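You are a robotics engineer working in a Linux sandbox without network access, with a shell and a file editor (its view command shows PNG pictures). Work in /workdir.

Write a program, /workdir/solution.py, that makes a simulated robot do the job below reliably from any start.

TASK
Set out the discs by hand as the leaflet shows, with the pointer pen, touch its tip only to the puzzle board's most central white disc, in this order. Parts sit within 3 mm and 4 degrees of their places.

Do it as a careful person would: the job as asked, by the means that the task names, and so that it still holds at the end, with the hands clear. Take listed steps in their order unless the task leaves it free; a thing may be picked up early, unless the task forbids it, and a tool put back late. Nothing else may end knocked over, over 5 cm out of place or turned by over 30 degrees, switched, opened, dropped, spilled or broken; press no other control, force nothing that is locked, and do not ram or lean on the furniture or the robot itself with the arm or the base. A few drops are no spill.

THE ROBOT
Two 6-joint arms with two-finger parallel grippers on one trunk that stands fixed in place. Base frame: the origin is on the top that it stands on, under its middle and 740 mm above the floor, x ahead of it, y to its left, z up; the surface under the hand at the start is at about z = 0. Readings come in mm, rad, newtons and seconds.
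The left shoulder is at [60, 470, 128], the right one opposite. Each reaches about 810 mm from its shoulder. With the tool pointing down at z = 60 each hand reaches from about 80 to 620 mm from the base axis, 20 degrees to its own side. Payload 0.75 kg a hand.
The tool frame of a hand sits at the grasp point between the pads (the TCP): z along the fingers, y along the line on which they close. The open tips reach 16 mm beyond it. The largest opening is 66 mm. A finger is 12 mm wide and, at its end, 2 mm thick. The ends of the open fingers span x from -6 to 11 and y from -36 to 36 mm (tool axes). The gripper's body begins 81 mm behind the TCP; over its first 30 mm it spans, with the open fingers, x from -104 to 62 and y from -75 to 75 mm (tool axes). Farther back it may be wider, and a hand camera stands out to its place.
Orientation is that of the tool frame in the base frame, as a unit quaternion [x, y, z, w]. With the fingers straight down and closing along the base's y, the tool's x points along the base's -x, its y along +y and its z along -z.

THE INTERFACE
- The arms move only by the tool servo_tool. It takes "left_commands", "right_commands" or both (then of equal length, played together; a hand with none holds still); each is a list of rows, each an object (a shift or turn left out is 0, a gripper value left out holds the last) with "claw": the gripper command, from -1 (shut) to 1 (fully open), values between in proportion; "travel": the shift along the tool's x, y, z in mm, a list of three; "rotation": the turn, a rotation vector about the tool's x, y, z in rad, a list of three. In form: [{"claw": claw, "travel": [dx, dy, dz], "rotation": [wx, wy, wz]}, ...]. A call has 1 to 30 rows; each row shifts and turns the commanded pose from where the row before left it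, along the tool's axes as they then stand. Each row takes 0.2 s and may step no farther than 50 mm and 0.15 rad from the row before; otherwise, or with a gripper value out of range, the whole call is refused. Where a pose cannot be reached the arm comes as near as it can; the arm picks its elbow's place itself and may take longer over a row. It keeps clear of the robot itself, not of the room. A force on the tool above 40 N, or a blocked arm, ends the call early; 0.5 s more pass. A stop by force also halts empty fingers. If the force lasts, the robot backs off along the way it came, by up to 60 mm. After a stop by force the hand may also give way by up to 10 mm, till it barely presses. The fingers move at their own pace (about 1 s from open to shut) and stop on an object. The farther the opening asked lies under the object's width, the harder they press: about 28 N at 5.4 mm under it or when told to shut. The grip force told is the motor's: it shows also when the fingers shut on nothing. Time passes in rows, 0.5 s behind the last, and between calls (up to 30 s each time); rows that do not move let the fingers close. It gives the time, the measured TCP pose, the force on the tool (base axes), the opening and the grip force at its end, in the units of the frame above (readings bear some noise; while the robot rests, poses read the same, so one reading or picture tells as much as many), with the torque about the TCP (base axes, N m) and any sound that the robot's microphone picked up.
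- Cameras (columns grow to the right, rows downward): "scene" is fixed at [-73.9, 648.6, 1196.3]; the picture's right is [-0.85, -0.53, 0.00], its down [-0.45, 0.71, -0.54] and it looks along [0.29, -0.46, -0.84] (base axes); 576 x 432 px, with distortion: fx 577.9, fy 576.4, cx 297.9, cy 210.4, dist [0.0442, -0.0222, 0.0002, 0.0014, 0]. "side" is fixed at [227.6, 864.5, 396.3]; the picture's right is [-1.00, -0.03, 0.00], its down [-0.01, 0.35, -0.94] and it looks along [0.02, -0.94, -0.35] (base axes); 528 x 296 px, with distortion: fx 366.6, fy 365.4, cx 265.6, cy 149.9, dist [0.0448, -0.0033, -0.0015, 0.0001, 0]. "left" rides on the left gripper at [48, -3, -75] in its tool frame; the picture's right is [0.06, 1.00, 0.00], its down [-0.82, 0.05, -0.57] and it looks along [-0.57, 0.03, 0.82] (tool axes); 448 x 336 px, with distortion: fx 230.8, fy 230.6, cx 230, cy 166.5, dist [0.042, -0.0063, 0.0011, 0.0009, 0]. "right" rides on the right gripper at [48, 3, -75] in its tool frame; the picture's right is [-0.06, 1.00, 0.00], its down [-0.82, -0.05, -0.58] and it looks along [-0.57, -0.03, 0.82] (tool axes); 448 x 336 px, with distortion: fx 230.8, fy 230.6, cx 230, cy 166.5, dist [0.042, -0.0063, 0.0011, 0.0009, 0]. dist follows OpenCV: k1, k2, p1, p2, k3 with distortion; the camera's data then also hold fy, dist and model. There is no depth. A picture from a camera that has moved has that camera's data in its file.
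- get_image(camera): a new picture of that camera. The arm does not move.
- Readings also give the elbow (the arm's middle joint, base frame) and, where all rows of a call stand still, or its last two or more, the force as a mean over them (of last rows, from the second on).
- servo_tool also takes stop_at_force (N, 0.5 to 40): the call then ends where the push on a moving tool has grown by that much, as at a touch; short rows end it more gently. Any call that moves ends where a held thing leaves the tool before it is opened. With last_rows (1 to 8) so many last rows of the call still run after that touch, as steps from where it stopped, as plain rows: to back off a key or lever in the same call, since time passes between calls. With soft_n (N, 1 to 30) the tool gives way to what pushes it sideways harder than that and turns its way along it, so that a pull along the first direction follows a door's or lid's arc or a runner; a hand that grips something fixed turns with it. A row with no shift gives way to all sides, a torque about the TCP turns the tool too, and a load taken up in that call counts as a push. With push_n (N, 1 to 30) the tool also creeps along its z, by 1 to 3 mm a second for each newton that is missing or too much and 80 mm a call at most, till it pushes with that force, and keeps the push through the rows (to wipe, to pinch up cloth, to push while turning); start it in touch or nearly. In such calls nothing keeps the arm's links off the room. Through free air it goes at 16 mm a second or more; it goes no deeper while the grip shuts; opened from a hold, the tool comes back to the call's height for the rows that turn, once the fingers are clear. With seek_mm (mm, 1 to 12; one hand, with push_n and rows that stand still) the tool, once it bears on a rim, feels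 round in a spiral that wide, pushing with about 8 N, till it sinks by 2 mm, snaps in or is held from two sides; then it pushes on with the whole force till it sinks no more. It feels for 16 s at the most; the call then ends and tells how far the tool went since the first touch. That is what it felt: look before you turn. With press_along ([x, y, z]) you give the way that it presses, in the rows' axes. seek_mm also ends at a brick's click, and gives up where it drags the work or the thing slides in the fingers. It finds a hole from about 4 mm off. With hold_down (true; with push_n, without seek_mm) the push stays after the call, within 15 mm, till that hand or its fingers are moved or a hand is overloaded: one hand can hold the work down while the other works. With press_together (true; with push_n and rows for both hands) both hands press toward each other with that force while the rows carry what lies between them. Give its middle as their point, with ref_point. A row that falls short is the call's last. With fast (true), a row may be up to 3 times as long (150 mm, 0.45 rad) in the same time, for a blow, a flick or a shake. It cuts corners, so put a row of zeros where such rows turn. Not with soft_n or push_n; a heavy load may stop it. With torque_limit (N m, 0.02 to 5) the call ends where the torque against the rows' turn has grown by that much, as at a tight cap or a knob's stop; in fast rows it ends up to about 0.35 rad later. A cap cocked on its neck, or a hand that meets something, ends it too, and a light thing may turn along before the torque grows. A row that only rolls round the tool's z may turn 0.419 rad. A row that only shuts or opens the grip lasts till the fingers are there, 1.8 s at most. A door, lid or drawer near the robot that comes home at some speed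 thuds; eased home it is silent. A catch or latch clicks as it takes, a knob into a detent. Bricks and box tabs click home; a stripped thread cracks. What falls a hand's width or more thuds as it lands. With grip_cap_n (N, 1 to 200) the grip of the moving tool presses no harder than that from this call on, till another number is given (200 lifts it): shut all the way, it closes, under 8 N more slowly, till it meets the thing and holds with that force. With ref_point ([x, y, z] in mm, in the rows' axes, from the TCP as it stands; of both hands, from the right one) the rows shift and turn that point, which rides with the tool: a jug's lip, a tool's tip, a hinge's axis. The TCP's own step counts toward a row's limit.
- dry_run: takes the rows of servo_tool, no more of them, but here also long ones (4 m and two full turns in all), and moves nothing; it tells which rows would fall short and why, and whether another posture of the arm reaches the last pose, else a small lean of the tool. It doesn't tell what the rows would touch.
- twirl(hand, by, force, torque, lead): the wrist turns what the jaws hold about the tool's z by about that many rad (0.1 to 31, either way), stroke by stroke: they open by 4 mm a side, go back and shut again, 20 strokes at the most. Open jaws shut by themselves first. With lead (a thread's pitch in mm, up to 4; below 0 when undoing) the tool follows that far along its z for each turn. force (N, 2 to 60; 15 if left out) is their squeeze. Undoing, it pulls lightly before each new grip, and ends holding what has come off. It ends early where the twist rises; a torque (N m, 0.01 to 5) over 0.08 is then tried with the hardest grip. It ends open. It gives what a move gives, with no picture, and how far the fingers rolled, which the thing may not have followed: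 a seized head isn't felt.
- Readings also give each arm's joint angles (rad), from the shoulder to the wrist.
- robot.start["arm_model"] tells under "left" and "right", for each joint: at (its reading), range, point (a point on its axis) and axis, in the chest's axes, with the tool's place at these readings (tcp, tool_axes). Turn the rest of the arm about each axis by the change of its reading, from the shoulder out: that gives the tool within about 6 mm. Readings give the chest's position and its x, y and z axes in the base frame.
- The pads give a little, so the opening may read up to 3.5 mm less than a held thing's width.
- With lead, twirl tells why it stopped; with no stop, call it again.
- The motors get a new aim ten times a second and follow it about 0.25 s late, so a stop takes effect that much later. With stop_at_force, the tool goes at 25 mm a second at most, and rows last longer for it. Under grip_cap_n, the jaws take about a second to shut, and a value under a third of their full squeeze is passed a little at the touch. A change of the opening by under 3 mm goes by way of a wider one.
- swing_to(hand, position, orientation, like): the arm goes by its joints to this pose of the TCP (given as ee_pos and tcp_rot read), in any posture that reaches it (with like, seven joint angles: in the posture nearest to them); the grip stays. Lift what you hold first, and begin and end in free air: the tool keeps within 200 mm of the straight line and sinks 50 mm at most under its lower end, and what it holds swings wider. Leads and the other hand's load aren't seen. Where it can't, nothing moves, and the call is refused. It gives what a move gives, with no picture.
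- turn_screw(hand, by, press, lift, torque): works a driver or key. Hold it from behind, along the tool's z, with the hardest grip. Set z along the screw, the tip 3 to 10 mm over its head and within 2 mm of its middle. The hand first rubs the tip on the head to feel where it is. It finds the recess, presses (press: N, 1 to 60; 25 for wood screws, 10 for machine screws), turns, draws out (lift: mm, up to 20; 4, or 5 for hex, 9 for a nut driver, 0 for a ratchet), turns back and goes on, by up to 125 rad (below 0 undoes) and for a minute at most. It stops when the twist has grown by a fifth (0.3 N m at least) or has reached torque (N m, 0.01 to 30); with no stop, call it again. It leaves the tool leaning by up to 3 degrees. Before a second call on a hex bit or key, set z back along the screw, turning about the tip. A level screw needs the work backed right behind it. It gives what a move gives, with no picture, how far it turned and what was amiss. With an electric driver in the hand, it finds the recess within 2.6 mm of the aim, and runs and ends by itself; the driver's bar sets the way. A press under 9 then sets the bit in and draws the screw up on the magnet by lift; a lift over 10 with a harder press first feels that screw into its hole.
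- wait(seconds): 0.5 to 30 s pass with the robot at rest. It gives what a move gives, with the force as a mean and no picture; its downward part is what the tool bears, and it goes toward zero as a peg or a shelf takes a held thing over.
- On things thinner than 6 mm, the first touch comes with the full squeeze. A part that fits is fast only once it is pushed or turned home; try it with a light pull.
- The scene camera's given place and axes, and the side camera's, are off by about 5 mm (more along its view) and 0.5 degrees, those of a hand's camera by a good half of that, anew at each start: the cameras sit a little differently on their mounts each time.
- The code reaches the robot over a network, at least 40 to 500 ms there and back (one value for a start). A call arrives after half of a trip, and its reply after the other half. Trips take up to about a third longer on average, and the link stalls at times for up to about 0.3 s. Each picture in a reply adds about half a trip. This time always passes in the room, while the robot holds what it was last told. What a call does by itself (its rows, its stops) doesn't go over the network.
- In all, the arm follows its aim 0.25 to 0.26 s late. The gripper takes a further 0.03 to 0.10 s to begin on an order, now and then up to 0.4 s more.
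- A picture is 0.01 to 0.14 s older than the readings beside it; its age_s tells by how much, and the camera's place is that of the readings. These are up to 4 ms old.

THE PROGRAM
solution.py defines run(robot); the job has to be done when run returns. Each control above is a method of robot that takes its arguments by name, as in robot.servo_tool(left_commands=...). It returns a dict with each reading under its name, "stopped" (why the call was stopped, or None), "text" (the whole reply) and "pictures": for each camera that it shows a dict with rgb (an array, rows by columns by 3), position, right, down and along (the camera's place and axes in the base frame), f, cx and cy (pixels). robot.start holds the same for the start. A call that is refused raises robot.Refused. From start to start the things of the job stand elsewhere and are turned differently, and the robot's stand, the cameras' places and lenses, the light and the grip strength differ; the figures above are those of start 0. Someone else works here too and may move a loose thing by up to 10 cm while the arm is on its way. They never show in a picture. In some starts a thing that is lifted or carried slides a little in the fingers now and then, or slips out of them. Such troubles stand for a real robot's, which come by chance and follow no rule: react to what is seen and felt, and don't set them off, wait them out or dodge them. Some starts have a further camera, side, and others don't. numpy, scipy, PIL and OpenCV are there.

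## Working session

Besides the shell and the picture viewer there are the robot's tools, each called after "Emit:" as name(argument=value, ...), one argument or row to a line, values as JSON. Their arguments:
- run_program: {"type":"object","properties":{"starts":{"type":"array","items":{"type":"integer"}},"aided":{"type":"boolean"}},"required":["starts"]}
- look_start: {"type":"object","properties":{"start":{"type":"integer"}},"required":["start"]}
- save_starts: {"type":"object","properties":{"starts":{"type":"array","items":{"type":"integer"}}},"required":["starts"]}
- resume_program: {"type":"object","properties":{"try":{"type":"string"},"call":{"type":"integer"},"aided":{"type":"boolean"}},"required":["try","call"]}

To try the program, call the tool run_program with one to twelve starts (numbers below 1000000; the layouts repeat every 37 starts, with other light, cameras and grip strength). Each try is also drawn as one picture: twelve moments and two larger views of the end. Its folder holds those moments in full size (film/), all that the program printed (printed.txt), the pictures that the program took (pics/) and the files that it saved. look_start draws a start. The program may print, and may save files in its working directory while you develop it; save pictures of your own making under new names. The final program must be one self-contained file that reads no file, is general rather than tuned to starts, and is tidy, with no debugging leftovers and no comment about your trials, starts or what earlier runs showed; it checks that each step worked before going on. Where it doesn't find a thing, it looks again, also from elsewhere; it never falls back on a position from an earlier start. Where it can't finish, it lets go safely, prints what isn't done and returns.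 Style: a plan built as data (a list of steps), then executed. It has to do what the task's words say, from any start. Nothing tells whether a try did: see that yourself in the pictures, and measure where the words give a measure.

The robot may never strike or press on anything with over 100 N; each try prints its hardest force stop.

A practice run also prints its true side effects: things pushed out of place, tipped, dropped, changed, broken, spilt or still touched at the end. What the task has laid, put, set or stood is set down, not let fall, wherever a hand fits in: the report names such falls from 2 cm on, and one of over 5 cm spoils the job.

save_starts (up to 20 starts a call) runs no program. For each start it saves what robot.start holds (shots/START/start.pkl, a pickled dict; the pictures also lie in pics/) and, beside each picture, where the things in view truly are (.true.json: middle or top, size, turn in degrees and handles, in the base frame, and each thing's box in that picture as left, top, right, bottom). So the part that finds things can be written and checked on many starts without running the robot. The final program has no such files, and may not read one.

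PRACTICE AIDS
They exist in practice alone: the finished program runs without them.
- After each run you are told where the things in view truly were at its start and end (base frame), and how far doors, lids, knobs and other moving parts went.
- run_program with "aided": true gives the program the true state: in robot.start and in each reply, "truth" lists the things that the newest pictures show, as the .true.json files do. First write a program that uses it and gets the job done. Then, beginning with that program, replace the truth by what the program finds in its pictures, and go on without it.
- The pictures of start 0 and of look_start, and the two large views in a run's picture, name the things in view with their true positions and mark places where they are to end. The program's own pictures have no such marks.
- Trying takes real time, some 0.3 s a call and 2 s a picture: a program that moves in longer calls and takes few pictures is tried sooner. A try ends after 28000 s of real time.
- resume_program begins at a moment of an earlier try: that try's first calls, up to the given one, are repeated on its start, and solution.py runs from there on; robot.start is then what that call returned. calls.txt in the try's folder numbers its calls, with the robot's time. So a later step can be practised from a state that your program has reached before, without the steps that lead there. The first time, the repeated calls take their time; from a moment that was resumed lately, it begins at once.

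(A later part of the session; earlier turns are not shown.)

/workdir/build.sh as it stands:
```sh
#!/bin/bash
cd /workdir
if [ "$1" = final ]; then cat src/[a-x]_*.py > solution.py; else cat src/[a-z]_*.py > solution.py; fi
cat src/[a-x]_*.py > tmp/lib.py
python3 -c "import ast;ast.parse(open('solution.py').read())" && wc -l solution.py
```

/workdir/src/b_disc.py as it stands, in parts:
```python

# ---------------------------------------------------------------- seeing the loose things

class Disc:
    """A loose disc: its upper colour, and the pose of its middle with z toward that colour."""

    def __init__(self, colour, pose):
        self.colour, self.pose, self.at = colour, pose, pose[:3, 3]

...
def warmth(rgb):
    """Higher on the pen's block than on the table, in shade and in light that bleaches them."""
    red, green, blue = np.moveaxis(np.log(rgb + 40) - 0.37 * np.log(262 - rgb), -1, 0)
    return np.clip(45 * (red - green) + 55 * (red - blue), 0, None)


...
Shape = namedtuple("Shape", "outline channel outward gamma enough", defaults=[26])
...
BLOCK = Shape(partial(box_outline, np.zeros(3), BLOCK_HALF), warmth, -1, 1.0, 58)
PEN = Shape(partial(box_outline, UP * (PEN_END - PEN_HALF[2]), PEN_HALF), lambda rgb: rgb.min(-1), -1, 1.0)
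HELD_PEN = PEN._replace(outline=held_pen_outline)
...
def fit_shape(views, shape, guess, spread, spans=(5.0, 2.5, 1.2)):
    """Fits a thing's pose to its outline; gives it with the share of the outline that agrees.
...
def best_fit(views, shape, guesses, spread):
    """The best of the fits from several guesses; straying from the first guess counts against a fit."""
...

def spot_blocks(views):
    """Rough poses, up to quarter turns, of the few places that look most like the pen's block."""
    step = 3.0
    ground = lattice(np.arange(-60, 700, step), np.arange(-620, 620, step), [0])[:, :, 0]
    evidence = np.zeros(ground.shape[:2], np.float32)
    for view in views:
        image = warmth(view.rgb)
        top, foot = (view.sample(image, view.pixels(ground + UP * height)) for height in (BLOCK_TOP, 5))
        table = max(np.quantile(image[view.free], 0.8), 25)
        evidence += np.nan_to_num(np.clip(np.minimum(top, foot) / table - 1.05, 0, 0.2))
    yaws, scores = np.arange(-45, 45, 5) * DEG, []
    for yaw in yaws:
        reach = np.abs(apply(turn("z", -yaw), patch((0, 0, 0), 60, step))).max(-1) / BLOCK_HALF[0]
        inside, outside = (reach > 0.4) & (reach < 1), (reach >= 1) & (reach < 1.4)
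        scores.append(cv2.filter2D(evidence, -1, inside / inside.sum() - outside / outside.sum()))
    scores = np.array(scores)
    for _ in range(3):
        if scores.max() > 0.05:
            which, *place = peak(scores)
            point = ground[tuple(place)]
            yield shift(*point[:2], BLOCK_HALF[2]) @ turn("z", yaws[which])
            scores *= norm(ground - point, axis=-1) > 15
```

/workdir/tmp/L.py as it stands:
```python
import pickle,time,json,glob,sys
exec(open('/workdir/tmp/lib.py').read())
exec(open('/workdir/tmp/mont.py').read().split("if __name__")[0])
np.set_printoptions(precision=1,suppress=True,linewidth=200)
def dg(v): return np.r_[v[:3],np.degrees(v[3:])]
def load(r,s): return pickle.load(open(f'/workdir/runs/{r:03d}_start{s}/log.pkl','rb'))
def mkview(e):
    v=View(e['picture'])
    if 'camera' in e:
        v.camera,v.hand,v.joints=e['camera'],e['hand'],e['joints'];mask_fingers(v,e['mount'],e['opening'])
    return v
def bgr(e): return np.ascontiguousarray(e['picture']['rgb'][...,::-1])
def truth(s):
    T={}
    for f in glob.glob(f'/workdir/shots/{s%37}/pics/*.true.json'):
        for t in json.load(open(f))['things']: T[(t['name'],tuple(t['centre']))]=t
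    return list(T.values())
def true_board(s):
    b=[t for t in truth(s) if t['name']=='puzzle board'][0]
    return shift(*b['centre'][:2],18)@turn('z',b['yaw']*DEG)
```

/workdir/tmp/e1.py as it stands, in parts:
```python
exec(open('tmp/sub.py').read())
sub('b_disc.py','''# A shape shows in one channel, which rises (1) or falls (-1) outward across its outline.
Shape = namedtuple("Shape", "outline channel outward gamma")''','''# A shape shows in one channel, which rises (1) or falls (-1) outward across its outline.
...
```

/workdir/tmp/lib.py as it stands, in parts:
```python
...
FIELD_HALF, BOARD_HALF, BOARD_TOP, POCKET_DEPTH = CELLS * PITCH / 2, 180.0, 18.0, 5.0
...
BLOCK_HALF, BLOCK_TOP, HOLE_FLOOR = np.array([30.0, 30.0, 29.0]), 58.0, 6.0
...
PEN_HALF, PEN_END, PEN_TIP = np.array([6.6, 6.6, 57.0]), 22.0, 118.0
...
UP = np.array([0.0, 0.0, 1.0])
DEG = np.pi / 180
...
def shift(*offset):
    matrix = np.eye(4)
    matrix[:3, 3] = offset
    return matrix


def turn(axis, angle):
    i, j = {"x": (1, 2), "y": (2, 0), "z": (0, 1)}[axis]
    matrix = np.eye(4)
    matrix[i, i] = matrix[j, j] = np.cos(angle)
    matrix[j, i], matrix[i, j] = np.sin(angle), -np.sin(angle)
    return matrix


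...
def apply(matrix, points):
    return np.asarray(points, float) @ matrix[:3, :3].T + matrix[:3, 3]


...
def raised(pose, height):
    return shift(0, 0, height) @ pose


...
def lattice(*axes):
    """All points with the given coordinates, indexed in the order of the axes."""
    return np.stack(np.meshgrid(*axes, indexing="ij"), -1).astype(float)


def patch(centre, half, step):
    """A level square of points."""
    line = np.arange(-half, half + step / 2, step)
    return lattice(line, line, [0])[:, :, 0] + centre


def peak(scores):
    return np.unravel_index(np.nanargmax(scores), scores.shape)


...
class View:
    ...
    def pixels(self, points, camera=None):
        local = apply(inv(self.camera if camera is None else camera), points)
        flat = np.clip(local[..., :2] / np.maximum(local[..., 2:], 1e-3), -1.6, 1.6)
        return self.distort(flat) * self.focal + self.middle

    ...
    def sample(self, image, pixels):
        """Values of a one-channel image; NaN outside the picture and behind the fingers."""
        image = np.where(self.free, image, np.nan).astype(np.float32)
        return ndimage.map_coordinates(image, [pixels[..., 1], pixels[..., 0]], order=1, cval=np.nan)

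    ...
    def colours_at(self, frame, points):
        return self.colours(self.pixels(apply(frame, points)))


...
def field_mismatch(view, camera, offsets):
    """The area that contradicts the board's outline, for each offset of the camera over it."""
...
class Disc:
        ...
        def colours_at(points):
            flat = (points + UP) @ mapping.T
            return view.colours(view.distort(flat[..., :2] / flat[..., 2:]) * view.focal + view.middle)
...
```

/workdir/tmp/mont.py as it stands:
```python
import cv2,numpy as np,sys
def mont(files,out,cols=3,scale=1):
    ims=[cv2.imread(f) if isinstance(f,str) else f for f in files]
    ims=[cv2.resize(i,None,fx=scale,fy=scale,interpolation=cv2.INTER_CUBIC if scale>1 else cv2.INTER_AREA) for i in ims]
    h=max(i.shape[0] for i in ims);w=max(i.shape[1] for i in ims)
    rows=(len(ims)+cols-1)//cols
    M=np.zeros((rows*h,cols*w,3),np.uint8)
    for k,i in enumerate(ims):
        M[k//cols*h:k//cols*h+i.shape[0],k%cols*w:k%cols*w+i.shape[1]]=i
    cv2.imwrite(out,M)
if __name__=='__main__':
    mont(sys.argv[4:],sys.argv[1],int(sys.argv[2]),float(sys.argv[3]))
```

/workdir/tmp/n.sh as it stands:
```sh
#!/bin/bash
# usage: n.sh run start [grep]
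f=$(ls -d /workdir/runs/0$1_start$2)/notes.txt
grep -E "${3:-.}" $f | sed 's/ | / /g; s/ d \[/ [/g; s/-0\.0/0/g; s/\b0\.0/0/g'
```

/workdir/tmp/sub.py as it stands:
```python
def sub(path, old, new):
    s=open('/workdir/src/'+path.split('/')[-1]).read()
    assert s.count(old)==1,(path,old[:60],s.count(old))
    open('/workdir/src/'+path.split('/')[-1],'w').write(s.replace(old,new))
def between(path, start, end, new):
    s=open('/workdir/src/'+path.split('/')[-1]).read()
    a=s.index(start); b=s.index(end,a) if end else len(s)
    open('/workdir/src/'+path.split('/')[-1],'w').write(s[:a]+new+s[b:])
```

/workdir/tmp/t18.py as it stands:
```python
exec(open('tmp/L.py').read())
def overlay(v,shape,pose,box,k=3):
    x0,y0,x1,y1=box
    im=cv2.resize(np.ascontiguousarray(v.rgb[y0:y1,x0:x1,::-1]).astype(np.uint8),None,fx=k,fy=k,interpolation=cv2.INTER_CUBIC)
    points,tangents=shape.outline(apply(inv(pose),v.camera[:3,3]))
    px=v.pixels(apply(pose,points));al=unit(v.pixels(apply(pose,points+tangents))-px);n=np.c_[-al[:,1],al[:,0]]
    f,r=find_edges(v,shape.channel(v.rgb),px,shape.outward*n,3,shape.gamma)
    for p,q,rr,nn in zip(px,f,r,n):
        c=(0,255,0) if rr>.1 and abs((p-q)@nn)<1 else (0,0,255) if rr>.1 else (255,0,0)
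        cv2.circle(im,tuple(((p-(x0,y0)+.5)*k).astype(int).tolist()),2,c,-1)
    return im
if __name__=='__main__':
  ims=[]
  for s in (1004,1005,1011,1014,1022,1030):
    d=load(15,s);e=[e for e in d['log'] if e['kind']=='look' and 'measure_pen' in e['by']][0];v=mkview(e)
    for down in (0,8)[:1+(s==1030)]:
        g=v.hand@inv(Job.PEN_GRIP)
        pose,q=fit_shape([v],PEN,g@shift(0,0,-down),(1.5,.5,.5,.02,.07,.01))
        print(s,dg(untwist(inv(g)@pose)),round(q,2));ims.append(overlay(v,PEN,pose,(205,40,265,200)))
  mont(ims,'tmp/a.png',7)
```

```bash
cd /workdir && tmp/n.sh 20 1004 | cut -c1-420; echo; tmp/n.sh 20 1002 | sed -E 's/(search [0-9]+ ){4,}/search... /g' | cut -c1-420 | tail -n +6
```

```text
block None 00 block None 0.80 
b2 left 3.00 [0 0 0] -1 555 see [0.4 0.3 0.5] 0.98 [1.1 1.5 0] [0.2 0.1 0.7] grip 38.40 search 7 
b2 left 4.05 [0 -60.0 0] -1 555 see [0 -0.4 0.5] 0.81 [2.0 -0.3 3.2] [-2.1 0.8 -2.5] [0.8 0.9 -0.6] grip 38.40 board [-0.3 0.3 0 0 0 0] held [-0.9 0.2 2.4 -0.1 0] 1.06 [-3.2 1.3 -0.6] [0.8 0.3 -0.6] level [-1.4 0.5 1.7] seat [-0.3 0.9 0.3] 1.00 block [-0.8 -0.8] 0.86 
c3 right 4.89 [20.0 0 165.0] -1 636 see [0.2 0.3 0.5] 1.00 [0.3 0.3 1.9] [0.4 0.1 0.1] grip 38.40 search 6 block [-0.2 0.1] 0.88 
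c3 right 5.26 [20.0 -15.0 165.0] -1 636 see [0.2 0 0.5] 1.00 [2.1 0.9 2.6] [-0.1 0.6 -0.2] grip 38.40 board [0.4 -0.1 0 0.1 0 0] held [1.4 -0.1 1.7 0 -2.0] 1.03 [-2.3 -1.0 1.5] [-1.8 1.5 0.8] [-1.1 0.9 0.2] level [-0.4 1.9 2.5] seat [-0.6 -0.5 0.1] 0.95 
c2 left 4.30 [-10.0 0 0] -1 591 see [0.2 0.8 0.5] 1.00 [-0.1 -0.7 1.1] [0.9 -0.7 0.3] grip 38.40 board [-0.2 0 0.5 -0.2 0.2 0] held [-1.0 0.1 0.2 0.1 0.9] 1.00 [-0.1 -0.7 1.7] level [-1.0 -0.7 1.1] seat [-0.5 -0.1 0] 0.96 
c4 left 1.55 [10.0 0 45.0] -1 518 see [0.4 0.2 0.4] 0.79 [0.4 -1.0 0.6] [-0.4 -0.7 -0.3] grip 38.40 search 4 
c4 left 2.41 [0 -15.0 0] -1 518 see [0.3 0 0.4] 0.98 [0.7 -1.4 1.0] [0.5 0.4 -0.6] grip 38.40 board [-0.1 0 -0.6 0.1 -0.1 0] held [0.9 0.1 2.8 0 -0.8] 1.00 [1.0 -1.2 1.4] [0.1 -0.6 -0.4] level [-0.8 0.1 2.3] seat [0.4 0.5 0.1] 0.99 block [0.3 -0.1] 0.79 
d3 right 4.54 [-10.0 -60.0 0] -1 591 see [0.1 0.4 0.6] 1.00 [2.0 0.7 3.0] [-1.3 -0.6 -1.9] grip 38.40 board [0 -0.2 0 0.1 -0.1 0] held [-1.3 0.1 1.0 0.4 1.2] 1.03 [-1.5 -1.3 -0.9] [-0.9 0.6 -0.2] [0 -0.6 0.7] level [-0.7 0.2 1.1] seat [-1.0 -0.7 0] 0.94 
d4 left 5.60 [0 0 0] -1 521 see [1.1 -0.3 -1.1] 0.94 [1.3 -2.4 4.9] [1.6 0.6 0.3] grip 38.40 board [-0.1 -0.2 -0.2 0 0.1 0] held [-1.0 0.1 0.2 -0.1 -0.6] 0.97 [-1.2 1.8 -1.8] [-0.8 0.3 -3.0] level [-1.9 -0.6 0.5] seat [-1.0 0.9 0] 0.96 block [-0.1 -0.2] 0.86 
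e4 right 2.12 [0 0 0] -1 516 see [0.2 0.7 0.4] 0.96 [-0.9 0.9 1.3] [-1.3 0 -0.5] grip 38.40 board [0 0 -0.1 0.1 0 0] held [1.1 -0.1 0.5 -0.1 -0.6] 0.91 [-0.5 -0.2 -1.4] level [-0.2 0.1 1.1] seat [-0.8 -0.6 0.2] 0.93 
check seat [-0.6 1.1 1.5] 1.02 seat [-0.7 0 0.6] 0.98 seat [-0.9 -0.4 1.0] 1.00 seat [-0.8 1.2 -0.6] 0.82 seat [-1.0 -0.6 0.4] 0.96 seat [-1.2 1.2 1.2] 0.97 seat [-1.0 -0.4 1.0] 0.92 seat [-0.3 0.9 0.3] 1.00 
pen block None 00 search 1 block None 0.74 
pen block [0.4 0] 0.82 pen [-2.3 -3.7 0.1 2.0 -4.6 -1.5] 0.89 [0.5 -0.6 3.3] [0.3 -0.1 -0.4] grip 11.70 
point

c2 left 3.11 [-10.0 -30.0 15.0] 1 503 see [0.8 -0.5 0.5] 1.00 [0.9 -0.4 1.4] [1.3 -1.3 1.0] grip 38.40 board [-0.1 0.3 -0.3 0 -0.1 0] held [-1.2 0.1 -0.2 -0.1 0] 1.00 [0.2 1.1 -1.9] [-0.2 -1.4 -0.7] [0 0.4 -1.3] level [0.9 0.5 0.9] seat [0.2 -0.8 0.1] 0.93 
c4 left 2.25 [0 0 30.0] 1 452 see [2.3 -11.6 15.1] 0.48 [1.2 -0.4 1.3] [-0.1 -0.3 -0.3] grip 28.10 search 4 
c4 left 1.79 [0 15.0 30.0] 1 452 see [0.5 -0.3 0.4] 0.94 [-0.5 -1.1 1.1] [0.4 -0.6 -0.2] grip 38.40 board [0 0 0 -0.1 0 0] held [0.2 0.1 0.2 0.2 -3.0] 0.97 [0 0.6 0.2] level [0.7 0 1.9] seat [0.1 -0.8 0.1] 0.85 block [-0.3 -0.2] 0.83 
d3 right 2.08 [0 -15.0 0] -1 512 see [0.6 0.3 0.5] 0.94 [1.0 1.6 1.9] [0 0.1 0.3] grip 38.40 board [0.2 -0.3 0.2 0 0 0] held [-0.8 0.1 0.8 0.2 -0.4] 0.97 [0 -0.5 -0.1] level [-2.0 0.1 1.5] seat [-0.9 -0.7 0.2] 0.93 
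d4 left 2.48 [0 0 15.0] -1 502 see [0.5 -0.4 0.5] 1.00 [-1.1 -1.6 1.2] [0.5 -0.1 0.6] grip 38.40 search... block [2.0 2.1] 0.63 search... 
d4 right 1.32 [0 0 -30.0] -1 492 see [-0.5 1.3 0.4] 0.94 [0.6 0 0.4] [-0.3 0.3 -0.3] grip 38.40 board [0.1 0 0.1 0 0 0] held [1.0 0 -0.3 0.1 -7.1] 0.97 [-0.4 0.1 0.3] level [-1.5 0.8 1.0] seat [0.7 1.0 0.1] 0.91 search... 
e4 left 5.88 [-10.0 120.0 0] -1 590 see [-2.1 -1.2 -0.9] 0.94 [1.1 -0.8 2.9] [0 -0.3 0.1] grip 38.40 board [-0.2 0.6 0.2 -0.1 0 0] held [-0.7 -0.1 0.1 0.1 -0.2] 1.03 [-0.2 -0.1 0.3] level [-1.3 0.2 1.0] seat [-0.8 0.8 0] 0.95 
check seat [-0.7 -0.5 0.4] 0.92 seat [0 -0.9 0.6] 0.79 seat [-0.8 -0.3 0.8] 0.97 seat [0.3 0.2 -4.3] 0.76 seat [-0.8 -0.6 1.2] 0.83 seat [0.7 0.6 0.4] 0.74 seat [-0.6 0.9 1.3] 0.91 
pen block None 00 search 0 block None 0.71 
pen block [0.1 -0.3] 0.73 pen [-2.2 -3.1 0.1 4.0 -0.8 -0.5] 0.70 [0.4 0.2 2.0] [-0.5 0 -0.1] grip 10.80 
point board [-0.2 -0.3 -0.5 0.1 0 0] held [-0.3 0 0 -0.1 0] 1.00 slant 12.00 [1.0 -0.6 2.8] [9.6 -0.3] [9.1 -0.1] [5.9 -0.4] [4.3 1.2] [3.2 0.3] [-0.5 -0.9] [-0.7 3.6] touch -0.66 
back board [0 -0.1 0 0 0 0] held [-1.5 0.1 -0.7 0.6 -0.1] 0.90
```

View /workdir/runs/020_start1002/film.png

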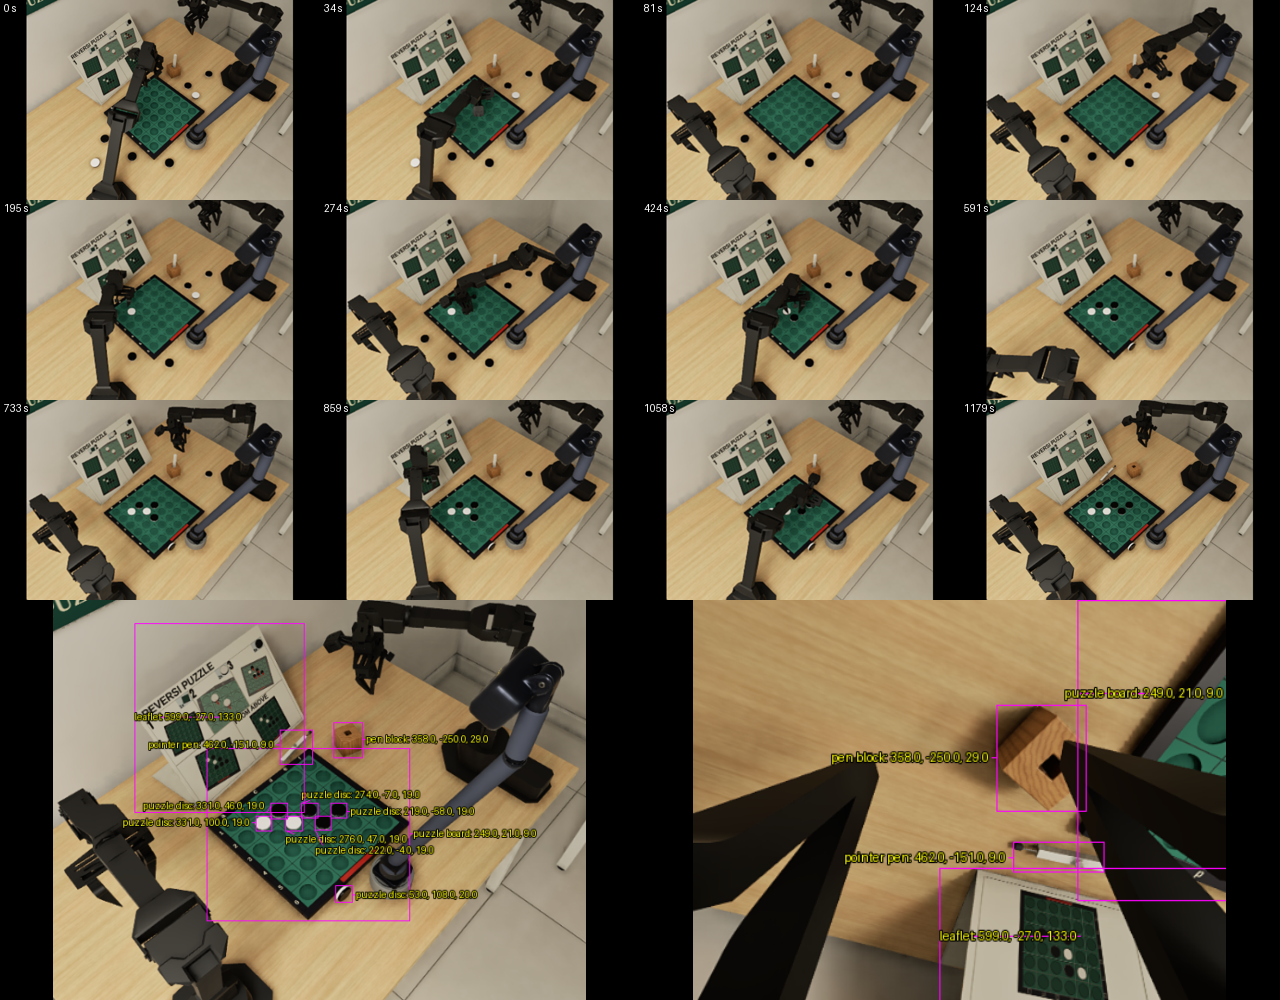

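```bash
cd /workdir && cat > tmp/u5.py <<'EOF'
exec(open('tmp/L.py').read())
ims=[]
for s in (1000,1001,1002,1004,1005,1006):
    d=load(20,s);es=[e for e in d['log'] if e['kind']=='look'][-5:]
    ims+=[bgr(es[0]),bgr(es[3])]
mont(ims,'tmp/a.png',4)
EOF
python3 tmp/u5.py; grep -c . runs/020_start1000/calls.txt; ls runs/020_start1000/pics | tail -3
```

```text
480
524_right.png
527_right.json
527_right.png
```

View /workdir/tmp/a.png

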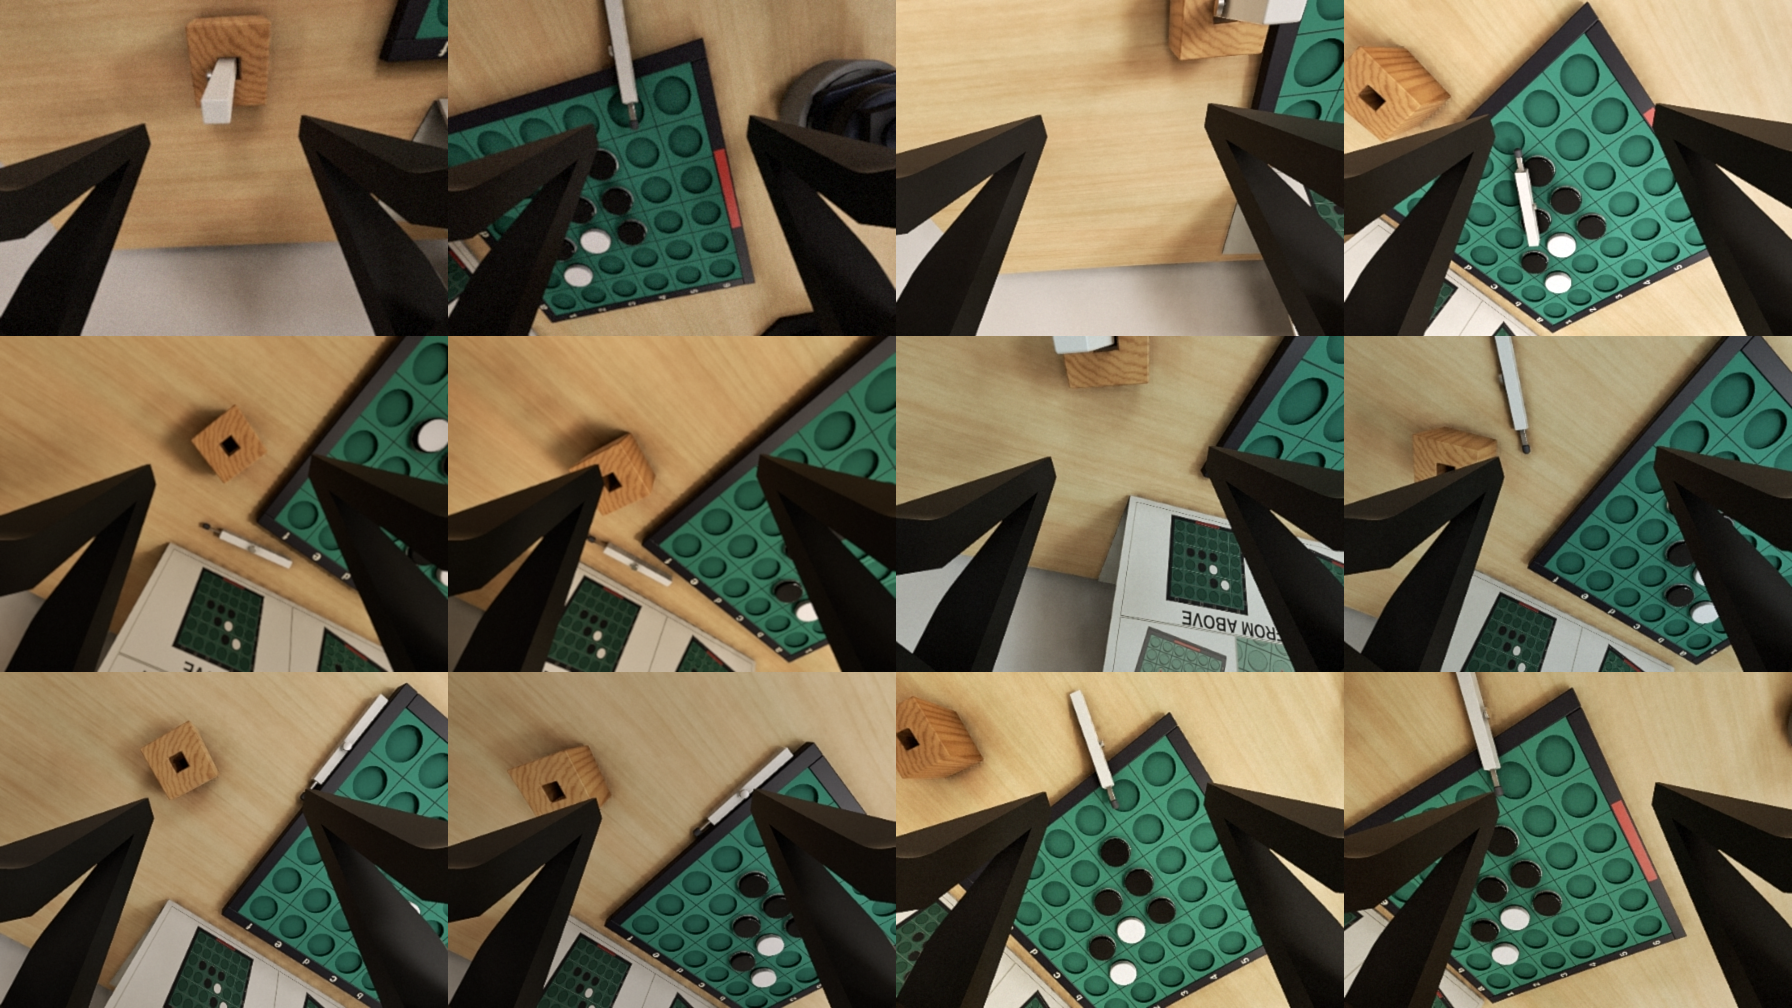

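```bash
cd /workdir && cat > tmp/e2.py <<'EOF'
exec(open('tmp/sub.py').read())
between('b_disc.py','def spot_blocks',None,'''def spot_boxes(evidence, ground, half, yaws):
    """The poses on the ground of the few rectangles that the evidence fills best, and no farther."""
    scores = []
    for yaw in yaws:
        nearby = apply(turn("z", -yaw), patch((0, 0, 0), 75, SPOT_STEP))
        beyond = (np.abs(nearby[..., :2]) - half).max(-1)
        inside, outside = (beyond > -18) & (beyond < 0), (beyond >= 0) & (beyond < 12)
        scores.append(cv2.filter2D(evidence, -1, inside / inside.sum() - outside / outside.sum()))
    scores = np.array(scores)
    for _ in range(3):
        if scores.max() > 0.05:
            which, *place = peak(scores)
            point = ground[tuple(place)]
            yield shift(*point) @ turn("z", yaws[which])
            scores *= norm(ground - point, axis=-1) > max(half) - 15


def spot_blocks(views):
    """Rough poses, up to quarter turns, of the few places that look most like the pen's block."""
    ground = lattice(np.arange(-60, 700, SPOT_STEP), np.arange(-620, 620, SPOT_STEP), [0])[:, :, 0]
    evidence = np.zeros(ground.shape[:2], np.float32)
    for view in views:
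        image = warmth(view.rgb)
        top, foot = (view.sample(image, view.pixels(ground + UP * height)) for height in (BLOCK_TOP, 5))
        table = max(np.quantile(image[view.free], 0.8), 25)
        evidence += np.nan_to_num(np.clip(np.minimum(top, foot) / table - 1.05, 0, 0.2))
    spots = spot_boxes(evidence, ground, BLOCK_HALF[:2], np.arange(-45, 45, 5) * DEG)
    return [raised(spot, BLOCK_HALF[2]) for spot in spots]


def spot_fallen_pens(view):
    """Rough poses, with x up and either end first, of the long pale bars that lie in a view."""
    ground = patch((*view.camera[:2, 3], BOARD_TOP), view.camera[2, 3], SPOT_STEP)
    level = np.nan_to_num(np.log(view.sample(PEN.channel(view.rgb), view.pixels(ground)) + 12))
    evidence = np.clip(cv2.morphologyEx(level, cv2.MORPH_TOPHAT, np.ones((8, 8))) - 0.08, 0, 0.15)
    spots = spot_boxes(evidence, ground, PEN_HALF[:0:-1], np.arange(0, 180, 4) * DEG)
    return [spot @ turn("y", -np.pi / 2) @ inv(PEN_BODY) for spot in spots]


def tip_first(views, pen):
    """A lying pen's pose, turned end for end if its tip stands out better at the other end."""
    rod = lattice([0], [0, -9, 9], np.arange(2, 24, 2) - PEN_TIP)[0]

    def contrast(pose):
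        colours = np.log(np.array([view.colours_at(pose, rod) for view in views]) + 25)
        return np.nan_to_num(np.clip(norm(colours[:, 1:] - colours[:, :1], axis=-1).min(1), 0, 0.8) - 0.3).sum()

    return max(pen, pen @ PEN_BODY @ turn("x", np.pi) @ inv(PEN_BODY), key=contrast)
''')
sub('b_disc.py','PEN = Shape(partial(box_outline, UP * (PEN_END - PEN_HALF[2]), PEN_HALF)','PEN = Shape(partial(box_outline, PEN_BODY[:3, 3], PEN_HALF)')
sub('b_disc.py','''seeing the loose things

''','''seeing the loose things

PEN_BODY = shift(0, 0, PEN_END - PEN_HALF[2])
SPOT_STEP = 3.0


''')
EOF
python3 tmp/e2.py && ./build.sh && cat > tmp/u6.py <<'EOF'
__name__='x'
exec(open('tmp/t18.py').read())
ims=[]
SP=(8,6,6,.1,.2,.3)
for s in (1000,1001,1002,1004,1005,1006):
    d=load(20,s);es=[e for e in d['log'] if e['kind']=='look' and 'recover' in e['by']]
    V=[mkview(e) for e in es];best=(None,0);out=[]
    for v in V:
        t=time.time()
        fits=[best_fit([v],PEN,[g@PEN_BODY@turn('y',a)@inv(PEN_BODY) for a in (0,-.2,.2)],SP) for g in spot_fallen_pens(v)]
        out.append(' '.join(f"{(p@PEN_BODY)[:3,3].round().astype(int)}{q:.2f}" for p,q in fits))
        best=max(fits+[best],key=lambda f:f[1])
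    print(s,*out,sep='\n   ')
    p,q=fit_shape(V,PEN,best[0],SP,(8,5,2.5,1.2));p=tip_first(V,p)
    print('   all',(p@PEN_BODY)[:3,3],p[:3,2]*100,p[:3,0]*100,round(q,2))
    v=V[-2];im=overlay(v,PEN,p,(0,0,448,336),1.5);cv2.circle(im,tuple((v.pixels(apply(p,(0,0,-PEN_TIP)))*1.5).astype(int).tolist()),6,(0,0,255),1);ims.append(im)
mont(ims,'tmp/a.png',3)
EOF
python3 tmp/u6.py
cat > tmp/u7.py <<'EOF'
exec(open('tmp/L.py').read())
for f in sorted(glob.glob('runs/019_*')):
    s=int(f.split('start')[1]);d=load(19,s)
    m=[(int(field_mismatch(mkview(e),inv(e['board'])@e['camera'],[(0,0,0)])[0]),e['by'].split('/')[0][:6]) for e in d['log'] if e['kind']=='look' and 'calib' not in e['by']]
    print(s,sorted(m)[-3:])
EOF
python3 tmp/u7.py
```

```text
1778 solution.py
1000
   [121  60  19]0.15 [37 17 15]0.35 [ 177 -132   17]0.07
   [540 135  21]0.59 [162 -99  18]0.18 [538  91  20]0.71
   all [538.3  91.9  19.7] [ 5.2 99.8  2.9] [-64.7   1.1  76.3] 0.69
1001
   [ 230 -228   18]0.07 [ 293 -203   16]0.53 [ 463 -319   19]0.30
   [609 -67  18]0.63 [608 -19  26]0.43 [ 247 -208   18]0.11
   all [609.3 -68.4  17.6] [ 9.1 99.5 -3.7] [-64.1   8.7  76.3] 0.58
1002
   [ 453 -141   11]0.97 [ 505 -133   17]0.77 [488  58  23]0.52
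   [ 298 -157   21]0.87 [ 510 -177   16]0.62 [ 262 -153   16]0.90
   [ 449 -132   17]0.61 [ 500 -104   19]0.80 [295  39  17]0.17
   [ 501 -143   19]0.81 [ 455 -142   16]0.36 [161 -77  18]0.37
   [ 457 -178   21]0.22 [ 502 -131   18]0.80 [ 508 -174   16]0.69
   all [ 453.6 -141.1   11.4] [ -7.1  98.8 -13.6] [-37.2  10.   92.3] 0.57
1004
   [ 230 -138   18]0.09 [ 621 -145   16]0.80 [ 383 -273   16]0.63
   [ 620 -102   17]0.77 [617 -58  20]0.70 [ 364 -294   13]0.91
   all [ 362.2 -295.2   11.5] [ 72.1  68.1 -12.5] [20.2 -3.5 97.9] 0.75
1005
   [568 -61  15]0.73 [ 261 -116   17]0.92 [ 183 -117   19]0.14
   [319 -97  15]0.85 [569 -97  14]0.54 [ 734 -170   20]0.41
   [ 255 -115   17]0.98 [ 523 -104   19]0.21 [558 -32  20]0.31
   [ 258 -113   12]0.93 [546 -43  22]0.35 [515  15  19]0.18
   [565 -55  16]0.73 [ 562 -100   27]0.48 [ 614 -171   22]0.38
   all [ 254.4 -114.2   13. ] [-98.4   2.8 -17.7] [-17.9 -19.7  96.4] 0.57
1006
   [ 325 -194   21]0.81 [ 420 -322   18]0.03 [581  84  20]0.36
   [635 -97  14]0.96 [ 326 -193   22]0.73 [ 597 -158   15]0.22
   [  53 -100   16]0.07 [78 17 18]0.14 [ 332 -170   20]0.89
   [233 154  20]0.33 [234 109  18]0.40 [ 277 -173   19]0.19
   [ 431 -319   18]0.06 [ 257 -145   18]0.10 [ 507 -247   18]0.11
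   all [642.1 -92.    6.9] [  0.8 100.   -2.3] [-67.    2.3  74.2] 0.56
1019 [(0, 'survey'), (0, 'survey'), (0, 'survey')]
1021 [(0, 'survey'), (0, 'survey'), (576, 'set_di')]
1023 [(0, 'survey'), (36, 'set_di'), (108, 'set_di')]
1025 [(0, 'survey'), (0, 'survey'), (0, 'survey')]
1026 [(0, 'survey'), (540, 'set_di'), (828, 'set_di')]
1027 [(0, 'survey'), (72, 'set_di'), (900, 'set_di')]
1028 [(0, 'survey'), (72, 'set_di'), (540, 'set_di')]
1029 [(0, 'survey'), (36, 'set_di'), (1188, 'set_di')]
1033 [(0, 'survey'), (0, 'survey'), (828, 'return')]
1035 [(0, 'survey'), (108, 'set_di'), (216, 'set_di')]
1036 [(1440, 'place'), (2484, 'place'), (2736, 'place')]
1054 [(828, 'return'), (1008, 'return'), (1224, 'return')]
```

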